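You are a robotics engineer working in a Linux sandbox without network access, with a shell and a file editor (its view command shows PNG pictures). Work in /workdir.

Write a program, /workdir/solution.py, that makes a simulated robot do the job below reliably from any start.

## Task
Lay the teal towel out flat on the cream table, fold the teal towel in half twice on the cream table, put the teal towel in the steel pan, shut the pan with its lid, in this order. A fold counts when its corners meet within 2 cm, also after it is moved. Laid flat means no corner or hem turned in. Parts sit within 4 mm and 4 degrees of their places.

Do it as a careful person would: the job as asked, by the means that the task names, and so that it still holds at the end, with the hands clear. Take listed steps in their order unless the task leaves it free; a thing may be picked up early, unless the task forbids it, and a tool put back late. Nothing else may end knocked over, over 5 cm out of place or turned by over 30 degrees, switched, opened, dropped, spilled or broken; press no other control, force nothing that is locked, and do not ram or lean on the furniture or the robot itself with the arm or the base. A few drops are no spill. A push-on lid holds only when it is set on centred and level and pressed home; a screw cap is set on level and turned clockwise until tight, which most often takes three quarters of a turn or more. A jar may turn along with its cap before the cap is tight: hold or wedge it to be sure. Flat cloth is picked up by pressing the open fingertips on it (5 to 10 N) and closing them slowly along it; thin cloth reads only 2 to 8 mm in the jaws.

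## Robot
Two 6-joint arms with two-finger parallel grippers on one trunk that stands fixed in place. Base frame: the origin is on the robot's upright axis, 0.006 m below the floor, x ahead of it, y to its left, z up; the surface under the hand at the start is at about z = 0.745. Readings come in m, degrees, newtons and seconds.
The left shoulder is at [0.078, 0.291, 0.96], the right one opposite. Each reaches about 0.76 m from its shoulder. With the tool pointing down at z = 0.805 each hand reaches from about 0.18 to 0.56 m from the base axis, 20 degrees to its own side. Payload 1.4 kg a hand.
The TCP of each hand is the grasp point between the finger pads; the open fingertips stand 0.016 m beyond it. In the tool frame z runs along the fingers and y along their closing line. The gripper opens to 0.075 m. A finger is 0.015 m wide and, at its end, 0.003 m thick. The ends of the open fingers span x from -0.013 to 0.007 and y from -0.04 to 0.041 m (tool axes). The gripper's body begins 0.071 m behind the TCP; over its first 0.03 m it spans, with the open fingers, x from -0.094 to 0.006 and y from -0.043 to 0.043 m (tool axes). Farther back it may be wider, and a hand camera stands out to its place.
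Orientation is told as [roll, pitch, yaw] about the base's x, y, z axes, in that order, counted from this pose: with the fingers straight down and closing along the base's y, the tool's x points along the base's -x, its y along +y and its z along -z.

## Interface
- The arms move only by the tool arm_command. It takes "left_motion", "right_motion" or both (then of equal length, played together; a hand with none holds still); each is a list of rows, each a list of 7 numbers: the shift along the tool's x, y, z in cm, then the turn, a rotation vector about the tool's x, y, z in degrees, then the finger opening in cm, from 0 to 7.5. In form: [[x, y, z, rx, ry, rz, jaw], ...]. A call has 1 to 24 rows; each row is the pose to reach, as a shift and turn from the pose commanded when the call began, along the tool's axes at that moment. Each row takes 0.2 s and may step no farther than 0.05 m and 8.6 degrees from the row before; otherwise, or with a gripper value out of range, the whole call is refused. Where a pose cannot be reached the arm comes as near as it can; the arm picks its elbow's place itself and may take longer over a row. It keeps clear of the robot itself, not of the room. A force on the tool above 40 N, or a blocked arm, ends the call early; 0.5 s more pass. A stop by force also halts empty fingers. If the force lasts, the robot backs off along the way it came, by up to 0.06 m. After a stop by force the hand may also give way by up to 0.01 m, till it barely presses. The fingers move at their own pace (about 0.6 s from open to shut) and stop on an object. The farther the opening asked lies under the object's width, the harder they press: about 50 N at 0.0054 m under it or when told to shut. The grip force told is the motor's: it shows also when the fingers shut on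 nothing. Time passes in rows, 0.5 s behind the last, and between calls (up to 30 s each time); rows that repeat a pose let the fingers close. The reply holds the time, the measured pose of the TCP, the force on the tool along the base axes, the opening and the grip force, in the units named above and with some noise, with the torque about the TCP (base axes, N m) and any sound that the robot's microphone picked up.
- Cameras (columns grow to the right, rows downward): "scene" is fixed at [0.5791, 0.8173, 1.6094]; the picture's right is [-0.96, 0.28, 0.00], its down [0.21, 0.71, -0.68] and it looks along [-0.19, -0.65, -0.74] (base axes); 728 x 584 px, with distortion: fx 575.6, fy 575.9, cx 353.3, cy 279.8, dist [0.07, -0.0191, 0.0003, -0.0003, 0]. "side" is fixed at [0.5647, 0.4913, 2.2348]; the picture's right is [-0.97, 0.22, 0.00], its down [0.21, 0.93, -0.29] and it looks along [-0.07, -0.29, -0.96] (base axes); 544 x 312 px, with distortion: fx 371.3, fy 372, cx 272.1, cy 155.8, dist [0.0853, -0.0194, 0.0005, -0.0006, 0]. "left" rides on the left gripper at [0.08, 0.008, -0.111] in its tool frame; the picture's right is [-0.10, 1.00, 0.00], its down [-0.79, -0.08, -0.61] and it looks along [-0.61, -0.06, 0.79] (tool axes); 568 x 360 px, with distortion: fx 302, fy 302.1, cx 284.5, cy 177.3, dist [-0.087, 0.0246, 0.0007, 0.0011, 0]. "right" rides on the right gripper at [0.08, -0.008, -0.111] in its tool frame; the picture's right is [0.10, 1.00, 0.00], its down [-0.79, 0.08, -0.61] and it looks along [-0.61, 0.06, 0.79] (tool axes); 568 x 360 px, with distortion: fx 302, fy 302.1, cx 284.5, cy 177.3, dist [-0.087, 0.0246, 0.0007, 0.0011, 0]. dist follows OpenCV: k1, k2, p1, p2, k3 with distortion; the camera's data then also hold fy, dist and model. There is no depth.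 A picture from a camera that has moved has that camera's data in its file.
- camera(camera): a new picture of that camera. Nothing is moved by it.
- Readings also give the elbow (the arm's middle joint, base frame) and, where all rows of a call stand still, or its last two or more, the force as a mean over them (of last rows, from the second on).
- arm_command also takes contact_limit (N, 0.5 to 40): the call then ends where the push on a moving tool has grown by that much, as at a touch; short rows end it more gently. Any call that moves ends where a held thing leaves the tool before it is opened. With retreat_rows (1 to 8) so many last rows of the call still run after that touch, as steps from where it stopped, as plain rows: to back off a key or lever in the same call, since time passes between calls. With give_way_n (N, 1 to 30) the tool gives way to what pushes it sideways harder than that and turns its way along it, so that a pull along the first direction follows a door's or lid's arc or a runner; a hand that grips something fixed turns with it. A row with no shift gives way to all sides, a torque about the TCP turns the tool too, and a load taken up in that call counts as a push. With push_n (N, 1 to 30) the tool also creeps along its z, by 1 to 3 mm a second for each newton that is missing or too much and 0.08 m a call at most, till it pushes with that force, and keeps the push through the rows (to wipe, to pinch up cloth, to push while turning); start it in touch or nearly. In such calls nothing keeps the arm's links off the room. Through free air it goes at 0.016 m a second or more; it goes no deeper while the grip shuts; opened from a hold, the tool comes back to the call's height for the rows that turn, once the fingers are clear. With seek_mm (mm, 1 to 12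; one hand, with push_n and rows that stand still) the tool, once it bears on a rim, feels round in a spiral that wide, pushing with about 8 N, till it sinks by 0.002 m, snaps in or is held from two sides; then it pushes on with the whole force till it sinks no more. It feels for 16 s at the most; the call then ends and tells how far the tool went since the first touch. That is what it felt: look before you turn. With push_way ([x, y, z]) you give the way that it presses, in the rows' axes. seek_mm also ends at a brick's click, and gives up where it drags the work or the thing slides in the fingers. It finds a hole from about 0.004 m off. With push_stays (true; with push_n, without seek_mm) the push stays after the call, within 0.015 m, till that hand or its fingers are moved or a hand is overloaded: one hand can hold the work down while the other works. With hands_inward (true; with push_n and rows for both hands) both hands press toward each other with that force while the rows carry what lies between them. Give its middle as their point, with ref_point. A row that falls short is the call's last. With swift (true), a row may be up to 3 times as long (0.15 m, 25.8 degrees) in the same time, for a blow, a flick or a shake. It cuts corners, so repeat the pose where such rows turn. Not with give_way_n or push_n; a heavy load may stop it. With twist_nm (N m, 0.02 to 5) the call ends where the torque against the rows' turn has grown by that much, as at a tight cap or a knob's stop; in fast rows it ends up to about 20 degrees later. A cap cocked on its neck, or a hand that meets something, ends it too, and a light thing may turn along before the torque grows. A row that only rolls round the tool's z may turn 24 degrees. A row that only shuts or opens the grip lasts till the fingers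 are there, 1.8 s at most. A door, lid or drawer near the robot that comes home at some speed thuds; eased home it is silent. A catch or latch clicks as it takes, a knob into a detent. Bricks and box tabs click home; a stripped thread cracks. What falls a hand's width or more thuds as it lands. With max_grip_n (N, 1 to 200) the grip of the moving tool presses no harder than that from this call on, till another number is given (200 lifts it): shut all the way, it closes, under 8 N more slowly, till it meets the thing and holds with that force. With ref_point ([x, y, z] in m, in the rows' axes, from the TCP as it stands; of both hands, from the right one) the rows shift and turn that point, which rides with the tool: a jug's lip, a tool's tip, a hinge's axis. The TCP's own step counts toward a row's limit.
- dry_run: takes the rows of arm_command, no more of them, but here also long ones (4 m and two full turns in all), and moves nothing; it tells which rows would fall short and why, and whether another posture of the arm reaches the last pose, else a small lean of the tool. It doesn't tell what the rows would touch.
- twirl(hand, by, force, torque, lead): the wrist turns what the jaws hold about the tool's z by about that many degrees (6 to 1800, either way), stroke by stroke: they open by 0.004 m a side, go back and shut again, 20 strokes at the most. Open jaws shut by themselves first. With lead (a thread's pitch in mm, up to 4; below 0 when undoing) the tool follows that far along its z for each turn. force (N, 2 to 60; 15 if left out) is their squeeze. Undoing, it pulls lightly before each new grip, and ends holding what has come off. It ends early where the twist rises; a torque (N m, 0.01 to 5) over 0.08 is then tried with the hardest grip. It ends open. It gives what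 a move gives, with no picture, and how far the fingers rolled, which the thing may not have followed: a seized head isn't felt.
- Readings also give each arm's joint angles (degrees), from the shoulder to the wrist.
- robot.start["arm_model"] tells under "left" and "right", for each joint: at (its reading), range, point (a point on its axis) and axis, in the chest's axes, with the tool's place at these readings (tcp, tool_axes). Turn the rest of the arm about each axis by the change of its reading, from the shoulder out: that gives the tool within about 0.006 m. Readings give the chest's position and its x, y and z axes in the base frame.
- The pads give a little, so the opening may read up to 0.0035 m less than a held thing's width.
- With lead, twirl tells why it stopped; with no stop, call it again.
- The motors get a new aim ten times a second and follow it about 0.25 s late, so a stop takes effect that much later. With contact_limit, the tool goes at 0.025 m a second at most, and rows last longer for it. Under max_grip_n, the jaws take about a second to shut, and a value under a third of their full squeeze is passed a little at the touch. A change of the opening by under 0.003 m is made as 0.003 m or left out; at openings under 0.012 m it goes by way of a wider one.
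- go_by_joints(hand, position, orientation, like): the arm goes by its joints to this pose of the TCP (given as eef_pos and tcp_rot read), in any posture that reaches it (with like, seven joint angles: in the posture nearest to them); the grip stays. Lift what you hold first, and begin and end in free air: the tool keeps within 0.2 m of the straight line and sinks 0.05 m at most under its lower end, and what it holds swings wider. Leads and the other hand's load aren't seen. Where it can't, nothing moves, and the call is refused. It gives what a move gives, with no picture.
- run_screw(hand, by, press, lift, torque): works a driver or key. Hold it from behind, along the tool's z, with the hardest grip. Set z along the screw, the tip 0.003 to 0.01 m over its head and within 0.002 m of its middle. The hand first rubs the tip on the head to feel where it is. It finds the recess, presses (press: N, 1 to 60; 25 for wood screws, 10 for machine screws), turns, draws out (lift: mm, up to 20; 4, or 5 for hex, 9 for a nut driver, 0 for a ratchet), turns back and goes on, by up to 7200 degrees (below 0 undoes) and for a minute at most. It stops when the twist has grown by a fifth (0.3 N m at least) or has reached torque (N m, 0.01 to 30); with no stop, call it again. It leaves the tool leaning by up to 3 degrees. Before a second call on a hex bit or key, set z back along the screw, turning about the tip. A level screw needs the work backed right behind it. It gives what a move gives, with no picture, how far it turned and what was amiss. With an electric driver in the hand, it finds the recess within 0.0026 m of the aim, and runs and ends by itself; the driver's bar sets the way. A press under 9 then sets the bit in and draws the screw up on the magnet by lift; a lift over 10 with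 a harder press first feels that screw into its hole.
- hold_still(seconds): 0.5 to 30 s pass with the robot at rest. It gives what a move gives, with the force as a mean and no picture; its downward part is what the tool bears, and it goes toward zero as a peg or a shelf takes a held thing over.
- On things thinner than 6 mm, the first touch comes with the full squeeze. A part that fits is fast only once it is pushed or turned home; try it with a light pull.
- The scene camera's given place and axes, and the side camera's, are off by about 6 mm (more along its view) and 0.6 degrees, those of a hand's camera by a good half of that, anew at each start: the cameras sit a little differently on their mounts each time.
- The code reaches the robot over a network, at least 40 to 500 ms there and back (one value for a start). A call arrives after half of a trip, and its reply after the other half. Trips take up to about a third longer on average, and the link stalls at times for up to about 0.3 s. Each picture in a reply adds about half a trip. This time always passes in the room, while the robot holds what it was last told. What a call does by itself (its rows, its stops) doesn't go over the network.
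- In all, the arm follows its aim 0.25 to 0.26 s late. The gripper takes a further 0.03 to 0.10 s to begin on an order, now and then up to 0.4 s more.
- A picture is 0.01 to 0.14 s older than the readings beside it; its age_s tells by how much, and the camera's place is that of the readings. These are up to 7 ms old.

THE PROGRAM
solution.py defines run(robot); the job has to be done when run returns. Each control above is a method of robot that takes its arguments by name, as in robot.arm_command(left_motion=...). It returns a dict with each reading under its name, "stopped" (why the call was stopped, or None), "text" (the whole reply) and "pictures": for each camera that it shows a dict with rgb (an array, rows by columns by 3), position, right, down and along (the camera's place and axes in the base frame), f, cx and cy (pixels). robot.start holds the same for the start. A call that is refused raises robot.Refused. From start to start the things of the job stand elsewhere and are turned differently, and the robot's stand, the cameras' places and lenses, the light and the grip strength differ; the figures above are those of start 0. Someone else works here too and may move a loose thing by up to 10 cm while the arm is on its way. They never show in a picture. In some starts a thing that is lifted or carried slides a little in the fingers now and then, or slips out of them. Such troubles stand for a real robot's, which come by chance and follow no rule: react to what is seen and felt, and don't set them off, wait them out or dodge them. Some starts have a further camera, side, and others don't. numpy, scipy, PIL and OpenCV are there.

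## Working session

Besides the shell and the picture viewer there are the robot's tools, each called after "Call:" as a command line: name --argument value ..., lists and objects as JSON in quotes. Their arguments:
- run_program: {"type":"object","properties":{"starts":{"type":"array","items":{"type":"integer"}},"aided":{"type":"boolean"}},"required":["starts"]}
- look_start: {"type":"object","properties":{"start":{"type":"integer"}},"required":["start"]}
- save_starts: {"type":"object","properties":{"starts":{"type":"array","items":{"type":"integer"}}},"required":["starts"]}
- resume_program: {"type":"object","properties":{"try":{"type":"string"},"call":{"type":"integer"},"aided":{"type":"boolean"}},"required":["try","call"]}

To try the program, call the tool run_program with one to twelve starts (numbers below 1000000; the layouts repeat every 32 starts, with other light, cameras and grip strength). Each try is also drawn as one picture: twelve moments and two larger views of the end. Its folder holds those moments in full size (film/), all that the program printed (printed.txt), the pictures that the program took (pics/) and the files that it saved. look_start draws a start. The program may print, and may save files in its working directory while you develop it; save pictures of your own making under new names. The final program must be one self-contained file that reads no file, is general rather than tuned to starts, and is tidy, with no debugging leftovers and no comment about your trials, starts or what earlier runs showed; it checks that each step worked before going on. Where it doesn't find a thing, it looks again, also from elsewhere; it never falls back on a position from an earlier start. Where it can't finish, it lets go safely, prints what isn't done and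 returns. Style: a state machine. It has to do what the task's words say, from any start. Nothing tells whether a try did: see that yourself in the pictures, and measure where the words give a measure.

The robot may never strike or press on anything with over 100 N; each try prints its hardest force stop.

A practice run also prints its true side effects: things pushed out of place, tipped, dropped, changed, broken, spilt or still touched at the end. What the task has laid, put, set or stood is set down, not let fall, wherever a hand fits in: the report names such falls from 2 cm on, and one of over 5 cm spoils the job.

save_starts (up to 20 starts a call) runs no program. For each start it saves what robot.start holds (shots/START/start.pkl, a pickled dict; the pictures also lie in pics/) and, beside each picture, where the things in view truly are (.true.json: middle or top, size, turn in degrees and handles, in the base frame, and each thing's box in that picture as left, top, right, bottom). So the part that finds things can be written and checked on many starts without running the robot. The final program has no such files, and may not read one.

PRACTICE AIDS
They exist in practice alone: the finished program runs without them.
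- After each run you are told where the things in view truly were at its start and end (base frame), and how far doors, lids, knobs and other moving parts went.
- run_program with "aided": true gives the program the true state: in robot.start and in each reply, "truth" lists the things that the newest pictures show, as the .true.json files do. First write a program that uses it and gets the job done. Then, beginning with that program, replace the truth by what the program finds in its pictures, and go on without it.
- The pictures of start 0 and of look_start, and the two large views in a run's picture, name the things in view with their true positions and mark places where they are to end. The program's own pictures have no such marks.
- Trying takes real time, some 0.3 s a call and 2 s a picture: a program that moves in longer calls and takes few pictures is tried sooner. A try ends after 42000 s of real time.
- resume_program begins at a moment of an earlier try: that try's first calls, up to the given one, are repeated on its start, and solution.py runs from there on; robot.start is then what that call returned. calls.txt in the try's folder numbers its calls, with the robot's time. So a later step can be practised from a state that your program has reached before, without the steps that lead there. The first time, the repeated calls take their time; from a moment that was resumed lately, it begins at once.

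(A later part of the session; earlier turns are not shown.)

```bash
cd /workdir && cat src/00_head.py src/70_cloth.py src/72_bundle.py
```

```text
"""Spread a towel, fold it twice, lay it in a pan and shut the pan with its lid.

The job is a state machine (class Job, at the end). Every state looks before it acts, and the
state after it checks the result. Lengths are in metres, in the base frame; angles are in
radians unless a name or a comment says degrees.
"""
import itertools
from collections import Counter
from contextlib import suppress
from dataclasses import dataclass
from enum import Enum, auto
from functools import cached_property

import cv2
import numpy as np
from scipy import ndimage
from scipy.optimize import least_squares
from scipy.spatial.transform import Rotation

HANDS = ("left", "right")
OTHER = {"left": "right", "right": "left"}
SIDE = {"left": 1.0, "right": -1.0}
DEG = np.pi / 180
UP = np.array([0.0, 0.0, 1.0])


# ---------------------------------------------------------------- handling cloth

def finger_pose(point, axes, out, jaw):
    """The pose that has the tip of the finger on the side out at the point."""
    return tip_pose(point, axes).shifted(-axes[:, 1] * np.sign(axes[:2, 1] @ out) * (jaw / 2 + 0.003))


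@dataclass
class EndGrip:
    """A grip across an end (1 the left one, -1 the right one) of the doubled towel, near its open corner."""
    hand: str
    end: int
    lean: float
    sweep: float  # how far inward of the edge the outer finger ends

    TILT, FROM_CORNER = 28, 0.048

    def axes(self, out_angle, tilt):
        """For an end that points that way; tilt (degrees) points the fingers into the towel."""
        return tool_axes(out_angle - self.end * np.pi / 2, self.lean, -self.end * tilt * DEG)

    def closing(self, edge, out, z):
        """The poses through which the outer finger sweeps the table while the fingers close."""
        return [finger_pose(at_height(edge + out * beyond, z), self.axes(bearing(out), tilt), out, jaw)
                for beyond, tilt, jaw in np.linspace((0.012, self.TILT, JAW_OPEN), (-self.sweep, self.TILT, 0.0), 9)]


class Hands:
    """Pinching, carrying and letting go of cloth."""

    PINCH_JAW, HOVER, SQUEEZE = 0.045, 0.09, 40
    FIRM, THICK = 0.0022, 0.0068  # openings: of a sure pinch, of a wad

    def __init__(self, body, scene):
        self.body, self.scene = body, scene
        self.corner_yaw = dict.fromkeys(HANDS, np.pi)  # each hand's yaw, from the way in which its corner points

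    def fits(self, hand, pose, jaw):
        return (all(self.body.reaches(hand, pose.shifted(UP * rise)) for rise in (-0.015, 0.04))
                and self.scene.gap_to_things(pose, jaw) > 0.006)

    def grip_pose(self, hand, spot, yaw, freedom=90):
        """A pose with both fingertips on the spot, as near to that yaw, or else to its opposite, as can be."""
        point = at_height(spot, self.scene.floor(spot))
        options = itertools.product((0, 180), range(-freedom, freedom + 1, 15), range(-32, 41, 4))
        for flip, swerve, lean in sorted(options, key=lambda o: 0.1 * o[0] + abs(o[1]) + 2.5 * abs(o[2])):
            pose = tip_pose(point, tool_axes(yaw + (flip + swerve) * DEG, lean * DEG))
            if self.fits(hand, pose, self.PINCH_JAW) and all(
                    self.body.has_room(hand, pose.shifted(-back * pose.axes[:, 2])) for back in (0, self.HOVER)):
                return pose
        raise StepFailed("a part of the towel is out of reach")

    def gets_at(self, hand, spot):
        point, yaw = at_height(spot, self.scene.floor(spot)), bearing(spot - SHOULDER[hand][:2])
        return any(self.fits(hand, tip_pose(point, tool_axes(yaw, lean * DEG)), self.PINCH_JAW) for lean in range(-32, 41, 8))

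    def hover(self, hand, grip, height=CLOTH):
        """Bring the open hand over a grip, and see the towel from there."""
        spot = grip.to_base(TIP)
        self.body.go_to(hand, grip.shifted(-self.HOVER * grip.axes[:, 2]), JAW_OPEN)
        return Outline([self.body.look(hand)], spot[2] + height - CLOTH / 2, spot, 0.3)

    def press(self, hand, poses, jaw, force=8, squeeze=SQUEEZE):
        """Press the open fingertips on the table, shut them slowly while going through the poses, and rise a little."""
        body, grip = self.body, poses[0]
        push = {"push_way": (-grip.axes[2]).tolist(), "max_grip_n": squeeze}
        body.go_to(hand, grip.shifted(UP * 0.04), jaw)
        body.sink(hand, grip, jaw, (0.025, 0.016, 0.008, 0.0))
        body.play({hand: [(None, jaw)] * 4}, push_n=force, **push)
        offset = body.aimed_pose(hand).p - grip.p
        rows = [(pose.shifted(offset), opening) for pose, opening in zip(poses, np.linspace(jaw, 0, len(poses)))][1:]
        for _ in range(3):
            if body.play({hand: rows}, push_n=force + 6, **push):  # more, so that they don't ride up
                break
            rows = [(None, body.opening(hand) / 2), (None, 0.0), (None, 0.0)]
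        self.ease_off(hand, poses[-1].p[2] + 0.025)

    def pinch(self, hand, grip):
        self.press(hand, [grip] * 9, self.PINCH_JAW)
        return self.body.opening(hand) > self.FIRM

    def ease_off(self, hand, z, jaw=0.0):
        """Rise from a press, which has moved the aim down by an unknown way."""
        body = self.body
        goal = Pose(at_height(body.pose(hand).p, z), body.aimed_pose(hand).axes)
        body.aim[hand] = Pose(at_height(body.aim[hand].p, body.read_pose(hand).p[2] - 0.015), body.aim[hand].axes)
        for _ in range(3):
            body.move({hand: [(goal, jaw)]}, 0.4)
            if body.pose(hand).p[2] > z - 0.008:
                break

    def carrying_pose(self, hand, point, yaw, tip_over):
        """As near to that yaw as the wrist turns, and higher than the point if a thing is in the way."""
        radial = bearing(point - SHOULDER[hand])
        axes = turn(tip_over) @ tool_axes(radial + np.clip(wrap(yaw - radial), -100 * DEG, 100 * DEG))
        for rise in np.arange(0, 0.1, 0.01):
            pose = self.body.reaching_pose(hand, point + UP * rise, axes)
            if self.scene.gap_to_things(pose, 0.05) > 0.008:
                break
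        return pose

    def carry(self, ways, speed=0.7, yaws=None, tipping=None):
        """Take the fingertips through points, turning each hand to its yaw by the end.

        The hands are upright, unless tipping gives a rotation vector for each point.
        """
        body, paths = self.body, {}
        for hand, way in ways.items():
            points = refined(np.vstack([body.aimed_pose(hand).to_base(TIP), way]))
            tips = np.zeros_like(points) if tipping is None else refined(np.vstack([np.zeros(3), tipping]))
            radial = bearing(points[[0, -1]] - SHOULDER[hand])
            ends = np.array([body.yaw(hand), body.yaw(hand) if yaws is None else yaws[hand]])
            turning = np.linspace(*(radial + wrap(ends - radial)), len(points) + 1)[1:]
            paths[hand] = [self.carrying_pose(hand, *step) for step in zip(points, turning, tips)]
        self.guide(paths, speed)

    def end_poses(self, grip, steps):
        """The poses for steps of (place, height, way in which the gripped end points, tilt in degrees)."""
        rows = refined(np.array([np.r_[xy, self.scene.table_z + height, angle, tilt] for xy, height, angle, tilt in steps]))
        return [self.body.reaching_pose(grip.hand, row[:3], grip.axes(*row[3:])) for row in rows]

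    def carry_end(self, grip, steps, speed):
        self.guide({grip.hand: self.end_poses(grip, steps)}, speed)

    def guide(self, paths, speed):
        """Go through poses without losing what is held. Where an arm falls short of one, go on to the next."""
        body = self.body
        held = [hand for hand in HANDS if body.holds(hand)]
        while all(paths.values()):
            done = body.move({hand: [(pose, None) for pose in path] for hand, path in paths.items()}, speed)
            if not all(map(body.holds, held)):
                raise StepFailed("something slipped out of the fingers")
            if done:
                return
            if body.readings["stopped"]:
                raise StepFailed("an arm was held up")
            passed = max(np.argmin([length(pose.p - body.pose(hand).p) for pose in path]) for hand, path in paths.items())
            paths = {hand: path[passed + 1:] for hand, path in paths.items()}

    def tighten(self, most):
        """Part the hands until the towel between them holds them back; gives the span that keeps it just taut."""
        body = self.body
        while True:
            aimed = body.aimed_pose("left").to_base(TIP) - body.aimed_pose("right").to_base(TIP)
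            span = length(body.tip("left") - body.tip("right"))
            if length(aimed) > min(most, span + 0.02):
                return span + 0.008
            parted = body.play({hand: [(body.aimed_pose(hand).shifted(SIDE[hand] * 0.007 * unit(aimed)), None)] for hand in HANDS})
            if not parted or not all(map(body.holds, HANDS)):
                raise StepFailed("the towel slipped")

    def let_go(self, aways, jaw=0.05):
        """Open these hands and take each away by its shift."""
        body = self.body
        body.move({hand: [(None, jaw / 2), (None, jaw), (body.aimed_pose(hand).shifted(away / 3), jaw)]
                   for hand, away in aways.items()}, 0.4)
        self.carry({hand: [body.tip(hand) + away * 2 / 3] for hand, away in aways.items()})

    def put_down(self, strokes, first_jaw=0.0, last_jaw=PINCH_JAW):
        """Lower the fingertips onto the cloth, open them there while each hand makes its stroke, and rise."""
        body, paths = self.body, {}
        for hand, stroke in strokes.items():
            pose = body.aimed_pose(hand)
            sunk = self.scene.floor(body.tip(hand)) - 0.003 - pose.to_base(TIP)[2]
            paths[hand] = [(pose, None)]
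            for share in np.linspace(0, 1, 7):
                step, jaw = pose.shifted(at_height(share * stroke, sunk)), np.interp(share, (0, 0.7), (first_jaw, last_jaw))
                paths[hand].append((step if self.scene.gap_to_things(step, jaw) > 0.003 else paths[hand][-1][0], jaw))
        body.play(paths, 0.4)
        body.move({hand: [(path[-1][0].shifted(UP * rise), None) for rise in (0.02, 0.1)] for hand, path in paths.items()}, 0.6)

    def pinch_spot(self, hand, spot):
        grip = self.grip_pose(hand, spot, bearing(spot - SHOULDER[hand][:2]))
        self.hover(hand, grip)
        if not self.pinch(hand, grip):
            raise StepFailed("the fingers didn't get hold of the towel")

    def pinch_tip(self, hand, tip, out):
        """Pinch a corner that sticks out, looking again from just above it; gives the corner as last seen."""
        for inset, twist in ((0.04, 0), (0.047, 0), (0.04, 45), (0.045, 90)):
            for _ in range(3):
                seen = tip
                tip, out = self.hover(hand, self.grip_pose(hand, tip - out * inset, bearing(-out))).tip(out, tip)
                if length(tip - seen) < 0.02:
                    break
            if self.pinch(hand, self.grip_pose(hand, tip - out * inset, bearing(-out) + twist * DEG)):
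                self.corner_yaw[hand] = self.body.yaw(hand) - bearing(out)
                return tip, out
        raise StepFailed("the fingers didn't get hold of a corner")

    def pinch_lone_tip(self, hand, tip, out):
        """As pinch_tip; if other layers come with the corner, draw it out from under them and pinch it anew."""
        tip, out = self.pinch_tip(hand, tip, out)
        if self.body.opening(hand) > self.THICK:
            self.put_down({hand: 0.03 * out}, 0.03)
            tip, out = self.hover(hand, self.grip_pose(hand, tip - 0.02 * out, bearing(-out))).tip(out, tip)
            self.smooth({hand: tip - 0.014 * out}, {hand: 0.05 * out})
            self.pinch_tip(hand, tip + 0.03 * out, out)

    def pinch_middle(self, hand, near, far):
        """Pinch the hem halfway between two corners."""
        along = unit(far - near)
        out = SIDE[hand] * leftward(along)
        for inset in (0.017, 0.022):
            outline = self.hover(hand, self.grip_pose(hand, (near + far) / 2 - inset * out, bearing(-out), 0))
            near, far = outline.corner(out - along, near), outline.corner(out + along, far)
            spot = outline.edge(out, (near + far) / 2 + 0.0025 * along) - inset * out
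            if self.pinch(hand, self.grip_pose(hand, spot, bearing(-out), 0)):
                return
        raise StepFailed("the fingers didn't get hold of a hem")

    def smooth(self, spots, strokes):
        """Set the fingertips on these spots of the towel and draw them along."""
        for hand, spot in spots.items():
            grip = self.grip_pose(hand, spot, bearing(spot - SHOULDER[hand][:2]))
            self.body.go_to(hand, grip.shifted(UP * 0.04), 0.01)
        self.put_down(strokes, 0.01, 0.01)

    def can_take(self, grip, edge, out):
        return all(self.fits(grip.hand, pose, JAW_OPEN) for pose in grip.closing(edge, out, self.scene.table_z)[::8])

    def can_lay(self, grip, place, height, angle, tilt):
        return self.fits(grip.hand, tip_pose(at_height(place, self.scene.table_z + height), grip.axes(angle, tilt)), 0.04)

    def take_end(self, grip, corner, out):
        """Close the fingers across an end, one under both layers and one on top; gives the corner and the edge as seen."""
        body, hand, inward = self.body, grip.hand, grip.end * leftward(out)
        spot = at_height(corner + inward * grip.FROM_CORNER, self.scene.table_z)
        outline = self.hover(hand, tip_pose(spot, grip.axes(bearing(out), 0)), 1.4 * CLOTH)
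        corner = outline.corner(out - inward, corner)
        edge = outline.edge(out, corner + inward * grip.FROM_CORNER)
        self.press(hand, grip.closing(edge, out, spot[2]), JAW_OPEN, 6)
        dbg("took 2", body.opening(hand))
        if not 0.0032 < body.opening(hand) < self.THICK:
            self.drop_end(hand, out)
            raise StepFailed("the fingers didn't get hold of both layers")
        return corner, edge

    def drop_end(self, hand, out):
        self.let_go({hand: at_height(0.045 * out, 0.06)})

    def release(self, hand, way, steps, jaw):
        """Open the fingers, and take them through steps of (distance that way, rise)."""
        pose = self.body.aimed_pose(hand)
        self.body.move({hand: [(pose.shifted(at_height(ahead * way, rise)), jaw) for ahead, rise in steps]}, 0.25)
        self.carry({hand: [self.body.tip(hand) + UP * 0.05]})


# ---------------------------------------------------------------- handling the twice folded towel

@dataclass
class CornerGrip:
    """The fingers squeeze the open corner from both sides into a ridge, which keeps its layers together.

    The x axis of the towel's place points to the hems; the corner is at the left end (1) or at the right one (-1).
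    """
    hand: str
    end: int
    facing: int  # 1 if the hand faces the way in which the corner points, else -1
    lean: float  # degrees

    def angle(self, place):
        return place.yaw + self.end * np.pi / 4

    def corner(self, place):
        return place.to_base(np.r_[TOWEL_HALF / 2 * [1, self.end], 0])

    def axes(self, angle, more_lean=0.0):
        return tool_axes(angle + np.pi * (self.facing < 0), self.facing * (self.lean + more_lean) * DEG)

    def pose(self, place, depth=0.033):
        return tip_pose(self.corner(place) - at_height(depth * heading(self.angle(place)), 0), self.axes(self.angle(place)))

    def dragged(self, place, distance, aside):
        """Where the towel ends if the corner is drawn at that angle from its diagonal; it swings in behind."""
        way = bearing(self.corner(place) - place.p) + aside
        turned = level_pose(place.p, place.p[2], place.yaw + aside * (1 - np.exp(-distance / 0.25)))
        return turned.shifted(self.corner(place) - self.corner(turned) + at_height(distance * heading(way), 0))


class Bundle:
    """Carrying the twice folded towel."""

    # The fingertips on their way down to a place: across, along, height, and their lean and twist in degrees.
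    # The towel trails in over the rim, and the last pull goes across; else a corner would stay tucked under.
    LANDING = np.array([(0.015, -0.13, 0.3, 0, 10), (0.015, -0.13, 0.17, 0, 10), (-0.005, -0.06, 0.142, 0, 10),
                        (-0.04, 0.02, 0.11, 0, 15), (-0.014, 0.047, 0.085, 0, 18), (0.03, 0.075, 0.055, 0, 11),
                        (0.06, 0.097, 0.015, 0, 0)])
    LIFTING = np.array([(0.052, 0.089, 0.02, 0, 0), (0.052, 0.08, 0.06, 0, 0), (0.025, 0.05, 0.15, 0, 0), (0, 0.02, 0.28, 0, 0)])
    SQUEEZE = 15  # newtons; a harder grip leaves the corner crumpled
    FULL, RELEASE_JAW = 0.0128, 0.06

    def __init__(self, body, scene, hands):
        self.body, self.scene, self.hands = body, scene, hands

    def grips(self, hand, end, place):
        """The most upright grip that can be made facing either way."""
        for facing in (1, -1):
            options = (CornerGrip(hand, end, facing, lean) for lean in sorted(range(-20, 31, 5), key=abs))
            yield from itertools.islice((grip for grip in options if self.hands.fits(hand, grip.pose(place), JAW_OPEN)), 1)

    def poses(self, grip, place, rows):
        return [self.body.reaching_pose(grip.hand, place.to_base([x, grip.end * y, z]),
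                                        grip.axes(grip.angle(place) + grip.end * twist * DEG, lean))
                for x, y, z, lean, twist in rows]

    def landing(self, grip, goal):
        """How far the hand has to depart from the best way of laying the towel down there, and its poses."""
        for lean in sorted(range(-50, 51, 5), key=abs):
            with suppress(StepFailed):
                rows = self.LANDING + [0, 0, 0, lean, 0]
                last = self.poses(grip, goal, rows[-1:])[0]
                if self.scene.gap_to_things(last.shifted(-0.012 * UP), self.RELEASE_JAW) > 0.004:
                    departure = length(turn_vector(grip.pose(goal).axes.T @ last.axes)) / DEG
                    return departure + abs(grip.lean), self.poses(grip, goal, np.vstack([rows[:1], refined(rows)]))
        return np.inf, None

    def stower(self):
        return self.scene.nearer_hand(self.scene.places["pan"].p)

    def plan(self, grips):
        """The best of these grips, the place in the pan, and the poses that lay the towel there; None if none will do."""
        pan = self.scene.places["pan"]
        goals = [level_pose(pan.p, pan.p[2], pan.yaw + half_turn) for half_turn in (0, np.pi)]
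        options = [(*self.landing(grip, goal), grip, goal) for grip, goal in itertools.product(grips, goals)]
        cost, poses, grip, goal = min(options, key=lambda option: option[0], default=(np.inf,) * 4)
        return (grip, goal, poses) if cost < 75 else None

    def plan_drag(self, end, place):
        """The grip with which the other hand draws the towel into the stower's reach, and the place where it ends."""
        scene = self.scene
        pulls = sorted(itertools.product(np.arange(0.05, 0.36, 0.02), np.arange(-60, 61, 15) * DEG),
                       key=lambda pull: pull[0] + 0.05 * abs(pull[1]))
        for pull, grip in itertools.product(pulls, list(self.grips(OTHER[self.stower()], end, place))):
            goal = grip.dragged(place, *pull)
            rim = border(goal.p, goal.yaw, TOWEL_HALF / 2)
            room = min(-outside(scene.table, TABLE_HALF, rim).max(), *(outside(thing, OUTER_HALF, rim).min() for thing in scene.places.values()))
            if room > 0.025 and self.hands.fits(grip.hand, grip.pose(goal), JAW_OPEN) and all(
                    self.plan(self.grips(self.stower(), end, near)) for near in (goal, grip.dragged(place, pull[0] - 0.03, pull[1]))):
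                return grip, goal
        raise StepFailed("the folded towel lies out of reach")

    def take(self, grip, place):
        """Get hold of all four layers; gives the towel's place as seen from close by."""
        hands, out = self.hands, heading(grip.angle(place))
        self.body.travel({OTHER[grip.hand]: rest_posture(OTHER[grip.hand], 30 * DEG)})
        for depth in (0.033, 0.036, 0.039):
            expected = grip.corner(place)[:2]
            corner = hands.hover(grip.hand, grip.pose(place), 2.5 * CLOTH).corner(out, expected)
            place = place.shifted(at_height(corner - expected, 0))
            hands.press(grip.hand, [grip.pose(place, depth)] * 13, JAW_OPEN, 4, self.SQUEEZE)
            dbg_end("took", grip, place)
            if self.body.opening(grip.hand) > self.FULL:
                return place
            self.let_go(grip.hand)
        raise StepFailed("the fingers didn't get hold of all layers")

    def let_go(self, hand):
        self.hands.put_down({hand: np.zeros(2)}, 0.015, self.RELEASE_JAW)

    def drag(self, grip, place, goal):
        place = self.take(grip, place)
        way = [grip.pose(place).towards(grip.pose(goal), share).shifted(UP * 0.018) for share in np.linspace(0, 1, 6)]
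        self.hands.guide({grip.hand: way}, 0.3)
        self.let_go(grip.hand)
        dbg_end("off", grip, goal)

    def lift(self, grip, place, over):
        """Raise the towel from its place, and swing it to that pose."""
        if VARIANT(2):
            self.body.play({grip.hand: [(None, 0.0)] * 2}, max_grip_n=28)
            dbg("harder", self.body.opening(grip.hand))
        poses = self.poses(grip, place, refined(self.LIFTING))
        postures = np.linspace(posture_for(grip.hand, poses[-1]), posture_for(grip.hand, over), 10)[1:]
        self.hands.guide({grip.hand: poses + [forward(grip.hand, posture)[0] for posture in postures]}, 0.4)

    def lay(self, hand, poses):
        self.hands.guide({hand: poses}, 0.4)
        lost = self.body.opening(hand) < self.FULL - 0.002
        dbg("laid", self.body.opening(hand))
        self.let_go(hand)
        if lost:
            raise StepFailed("a layer slipped out of the fingers")
```

```bash
cd /workdir; cat dev/z_lib.py; cat src/37_stack.py src/35_outline.py
```

```text
MAX_T=9000;STOP_AT=('recover','fetch_lid','grab','stow','unfold')
def nudge(job,hand,spot,shift,force=3,h=.006,jaw=.01,tr=lambda t:None):
    body,H=job.body,job.hands;grip=H.grip_pose(hand,spot,bearing(spot-SHOULDER[hand][:2]))
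    body.go_to(hand,grip.shifted(UP*(h+.04)),jaw);body.sink(hand,grip,jaw,(h+.02,h+.008,h))
    push=dict(push_n=force,push_way=(-grip.axes[2]).tolist()) if force else {}
    if force: body.play({hand:[(None,jaw)]*3},**push)
    start=body.tip(hand);z0=start[2]-job.scene.table_z
    for _ in range(2):
        miss=at_height(shift-(body.tip(hand)-start)[:2],0);a=body.aimed_pose(hand)
        body.play({hand:[(a.shifted(miss*s),jaw) for s in (.25,.5,.75,1)]},**push)
    went=body.tip(hand)-start
    H.ease_off(hand,grip.p[2]+h+.04,jaw)
    return f"f{force} z{z0*1000:.0f} went {mm(went)}"
def pairs(job,out,side,k):
    c=true_corners()[k];return np.c_[c[:,:2]@side,c[:,:2]@out,c[:,2]-job.scene.table_z]
def trial(job,hand,out,side,n,inset,shift,**kw):
    job.body.look('scene');c=true_corners();k=np.argsort(-c[:,:2]@out)[:n];k=k[np.argsort(c[k,2])];a=pairs(job,out,side,k)
    t=nudge(job,hand,c[k[-1],:2]-inset[0]*side-inset[1]*out,shift[0]*side+shift[1]*out,**kw);job.body.look(hand);b=pairs(job,out,side,k)
    f=lambda m:' '.join(','.join(map(str,v)) for v in mm(m))
    print(f"~{ROBOT.n} in{mm(inset)} sh{mm(shift)} {t} | moved {f((b-a)[:,:2])} | now {f(b-np.r_[b[0,:2],0])} G{spread(b[:,:2])*1000:.0f}")
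def scoop(job,hand,out,side,tilt,force,deep=.025,rows=10,fc=.048,n=2,close=False,lean=0,jaw=JAW_OPEN,pic=False):
    b,H,z=job.body,job.hands,job.scene.table_z;g=EndGrip(hand,int(np.sign(np.cross(np.r_[side,0],np.r_[out,0])[2])),lean*DEG,0)
    b.look('scene');c=true_corners();k=np.argsort(-c[:,:2]@out)[:n];k=k[np.argsort(c[k,2])];a=pairs(job,out,side,k);edge=c[k,:2].mean(0)-fc*side
    P=lambda s,h=0,j=jaw,t=tilt:finger_pose(at_height(edge+out*s,z+h),g.axes(bearing(out),t),out,j)
    if not H.fits(hand,P(.012),jaw): print('~nofit',hand,tilt,b.reaches(hand,P(.012)));return
    b.go_to(hand,P(.012,.08),jaw);b.sink(hand,P(.012),jaw,(.025,.012,.005,0));push=dict(push_n=force or 2,push_way=(-P(0).axes[2]).tolist())
    b.play({hand:[(None,jaw)]*4},**push);off=b.aimed_pose(hand).p-P(.012).p
    def st():
        p=b.pose(hand);f=min((p.to_base(TIP+[0,s*(b.opening(hand)/2+.003),0]) for s in (1,-1)),key=lambda q:q[2]);F=np.array(b.readings[hand+'_wrist_force']);m=pairs(job,out,side,k)
        return f"| s{(f[:2]-edge)@out*1000:.0f} z{(f[2]-z)*1000:.0f} F{F[:2]@out:.0f},{F[2]:.0f} mv{mm((m-a)[:,1])} z{mm(m[:,2])}"
    o=st().split(' mv')[0];b.play({hand:[(P(s).shifted(off),jaw) for s in np.linspace(.012,-deep,rows+1)[1:]]},**(push if force else {}));o+=st()
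    if pic: b.look(hand)
    if close:
        b.play({hand:[(P(-deep-.004*s,.025*s,jaw*(1-s)).shifted(off),jaw*(1-s)) for s in np.linspace(0,1,9)[1:]]},max_grip_n=40);b.wait(.5);p=b.pose(hand)
        o+=st()+f" o{b.opening(hand)*1000:.1f} d{mm(-(true_corners()[k]-b.tip(hand))@p.axes[:,2])}"
        if pic: b.look(hand)
        b.play({hand:[(P(-deep*.5,.008+.017*s,.04*(1-s)),.04*(1-s)) for s in (1,.6,.3,0)]+[(P(.02,.008,.04),.04)]},.2)
    else: b.play({hand:[(P(-deep,.003),jaw),(P(.015,.003),jaw)]},.2)
    b.move({hand:[(P(.02,.08),jaw)]},.5);b.look(hand)
    print(f"~{ROBOT.n} {hand[0]} t{tilt} f{force}",o.replace(', ',','),'after',mm((pairs(job,out,side,k)-a)[:,1]))


# ---------------------------------------------------------------- measuring a fold

def spread(points):
    """The largest distance between any two points."""
    return length(points[:, None] - points).max()


class Stack:
    """Layers that end in a corner, which points between the ways out and side, as one picture shows them."""

    CELL, MARGIN, CLEAR_STEP = 0.001, 0.025, 0.06

    def __init__(self, picture, z, near, out, side, radius=0.05):
        inward = np.arange(-self.MARGIN, 0.075, self.CELL)
        self.out, self.side = out, side
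        self.corner = Outline([picture], z, near, radius + 0.07).corner(out + side, near, radius)
        self.grid = self.corner - inward[:, None, None] * side - inward[None, :, None] * out
        pixels = picture.project(at_height(self.grid, z))
        self.cloth, self.grey = sample(picture.towel, pixels) > 0.5, sample(picture.grey, pixels)
        self.cells = self.grid[ndimage.binary_erosion(self.cloth)]
        self.slant = (picture.camera.p[:2] - self.corner) / (picture.camera.p[2] - z)
        if len(self.cells) < 1000:
            raise StepFailed("the towel isn't where it was expected")

    def sticking_out(self, *shares):
        """The outermost corners, seen along ways between side (share 0) and out (share 1)."""
        return self.cells[[np.argmax(self.cells @ (share * self.out + (1 - share) * self.side)) for share in shares]]

    def notch(self):
        """How far to the side other layers stand out beyond the one that shows farthest out."""
        return np.ptp(self.sticking_out(0.15, 0.8) @ self.side)

    def top_corner(self, reach):
        """Where the top layer's two edges meet, no farther in than that; each shows as a step up from its own shadow."""
        score = (self.last_edges(self.cloth, self.grey) + 0.02) * (self.last_edges(self.cloth.T, self.grey.T).T + 0.02)
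        score /= 1 + (length(self.grid - self.corner) / 0.03) ** 2
        count = round((self.MARGIN + reach) / self.CELL)
        return self.grid[np.unravel_index(score[:count, :count].argmax(), (count, count))]

    def corners(self, reach, rise):
        """The outermost corners, and that of the top layer, which lies higher than they by the rise."""
        return np.vstack([self.top_corner(reach) + rise * self.slant, self.sticking_out(0.25, 0.5, 0.75)])

    def last_edges(self, cloth, grey):
        """For each cell, how clearly an edge runs down its column from there, with no other edge farther in."""
        step = np.roll(grey, -2, axis=1) - np.roll(grey, 1, axis=1)
        step -= np.maximum(ndimage.median_filter(step, (3, 13)), 0)
        step = np.where(np.roll(cloth, 3, axis=1), step / self.CLEAR_STEP, 1.0)
        step = np.clip(np.where(cloth, step, 0), -1.5, 1.5)
        lines = np.max([np.mean([np.roll(step, (-down, -round(slant * down)), axis=(0, 1)) for down in range(2, 24)], axis=0)
                        for slant in np.arange(-0.3, 0.31, 0.075)], axis=0)
        lines = np.interp(lines, (0.2, 0.7, 1.5), (0, 0.8, 1))
        lines[:, 72:] = 0
        return lines * (1 - np.max([np.roll(lines, -shift, axis=1) for shift in range(7, 28)], axis=0))


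# ---------------------------------------------------------------- finding the towel

CLOTH = 0.005


class Outline:
    """Where the towel covers a level plane, as some pictures show it."""

    CELL = 0.002

    def __init__(self, pictures, z, centre, reach, whole=False, beside=None):
        """With whole, only the largest patch counts. With beside, the pan's place, what its walls mirror is left out."""
        self.grid = plan_grid(centre, 0, reach, self.CELL)
        teal = np.zeros(self.grid.shape[:2], bool)
        bare = surely_bare = teal if beside is None else outside(beside, OUTER_HALF, self.grid) < 0
        for picture in pictures:
            pixels = picture.project(at_height(self.grid, z))
            covered = sample(picture.towel, pixels) > 0.5
            free = ~covered & (sample(cv2.dilate(picture.hidden, disc(4)), pixels, 1.0) == 0)
            teal, bare = teal | covered, bare | free
            surely_bare = surely_bare | free & (sample(picture.tealness, pixels) < 0.2)
        teal &= ~surely_bare
        bare &= ~teal
        labels, _ = ndimage.label(cv2.dilate(teal.astype(np.uint8), disc(3)))
        sizes = np.bincount(labels[teal], minlength=labels.max() + 1)
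        self.mask = teal & (sizes[labels] >= max(60, sizes.max() * whole))
        self.cells = self.grid[self.mask]
        self.rim = self.grid[self.mask & ndimage.binary_dilation(bare & ~ndimage.binary_fill_holes(self.mask))]
        self.cut_off = self.grid[self.mask & ndimage.binary_dilation(~teal & ~bare, iterations=2)]
        self.area = len(self.cells) * self.CELL ** 2
        if len(self.rim) < 10:
            raise StepFailed("the towel wasn't seen")

    def around(self, point, radius):
        return self.cells[length(self.cells - point[:2]) < radius]

    def corner(self, out, near=None, radius=0.06):
        """The point that sticks out farthest that way."""
        cells = self.cells if near is None else self.around(near, radius)
        if len(cells) < 40:
            raise StepFailed("the towel isn't where it was expected")
        reach = cells @ unit(out)
        return cells[reach > reach.max() - 0.003].mean(axis=0) + 0.002 * unit(out)

    def tip(self, out, near=None, radius=0.07):
        """A corner, and the way in which it points."""
        for _ in range(2):
            near, radius = self.corner(out, near, radius), 0.045
            out = unit(near - self.around(near, radius).mean(axis=0))
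        return near, out

    def angle_at(self, corner, radius=0.04):
        return 2 * len(self.around(corner, radius)) * (self.CELL / radius) ** 2

    def edge(self, out, near):
        """Where the towel ends, going that way through a point."""
        aside, ahead = ((self.cells - near) @ np.column_stack([leftward(out), out])).T
        ahead = ahead[(np.abs(aside) < 0.01) & (np.abs(ahead) < 0.06)]
        if len(ahead) < 20:
            raise StepFailed("the towel isn't where it was expected")
        return near + out * np.sort(ahead)[-5]


class Shape:
    """An outline taken as a rectangle. Its corners go by (1 far or -1 near, 1 left or -1 right)."""

    def __init__(self, outline, yaw):
        self.outline = outline
        centre, size, angle = cv2.minAreaRect((1000 * outline.cells).astype(np.float32))
        self.centre, self.size = np.array(centre) / 1000, np.sort(size) / 1000
        self.yaw = yaw + wrap((angle + 90 * (size[0] > size[1])) * DEG - yaw, np.pi)
        self.across, self.along = heading(self.yaw), leftward(heading(self.yaw))
        self.corners = {(i, j): outline.corner(i * self.across + j * self.along)
                        for i, j in ((1, 1), (-1, 1), (-1, -1), (1, -1))}
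        self.angles = {key: outline.angle_at(corner) for key, corner in self.corners.items()}
        ring = np.array(list(self.corners.values()))
        following = np.roll(ring, -1, axis=0)
        self.widths, self.lengths = length(following - ring).reshape(2, 2).T
        self.raggedness = np.percentile(segment_distance(outline.rim[:, None], ring, following).min(axis=1), 99)

    def is_neat(self, folds):
        """Whether this is the towel lying flat, after so many folds. Only the far corners are then its own."""
        widths, lengths, area, bluntness, raggedness = (
            ((0.278, 0.32), (0.425, 0.475), 0.124, 122 * DEG, 0.018),
            ((0.105, 0.175), (0.42, 0.475), 0.06, 132 * DEG, 0.025),
            ((0.115, 0.18), (0.19, 0.25), 0.028, 145 * DEG, 0.025))[folds]
        own = [angle for (side, _), angle in self.angles.items() if side == 1 or not folds]
        return (widths[0] < min(self.widths) and self.size[0] < widths[1] and self.outline.area > area
                and lengths[0] < min(self.lengths) and self.size[1] < lengths[1]
                and max(own) < bluntness and self.raggedness < raggedness)

    def open_hem(self, tried):
        """The long side (1 far, -1 near) that lies best spread out, with both its corners free; None if neither.

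        A side counts as worse for each time that it has been tried.
        """
        blunt = (58 if self.outline.area > 0.12 else 36) * DEG

        def flaw(side):
            span = length(self.corners[side, 1] - self.corners[side, -1])
            return max(abs(span - 0.44) / 0.05, *(abs(self.angles[side, j] - 92 * DEG) / blunt for j in (1, -1)))

        sides = [side for side in (-1, 1) if flaw(side) < 1 and tried.count(side) < 2 and self.outline.area > 0.085]
        return min(sides, key=lambda side: flaw(side) + 0.6 * tried.count(side), default=None)


def hem_contrast(picture, z, start, end):
    """How clearly a hem that lies on other cloth shows, roughly along this line."""
    cloth = np.where(cv2.erode(picture.towel, disc(2)) > 0, picture.grey, np.float32(np.nan))
    share, across = np.linspace(0, 1, 50)[:, None, None], leftward(unit(end - start))
    best = 0.0
    for slant in np.arange(-0.03, 0.031, 0.002):
        aside = np.arange(-0.04, 0.04, 0.001)[:, None] + slant * (share - 0.5)
        strip = sample(cloth, picture.project(at_height(start + share * (end - start) + aside * across, z)), np.nan)
        dips = np.nan_to_num(np.clip(strip[:, :-6] + strip[:, 6:] - 2 * strip[:, 3:-3], -0.25, 0.25))
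        best = max(best, dips.mean(axis=0).max())
    return best
```

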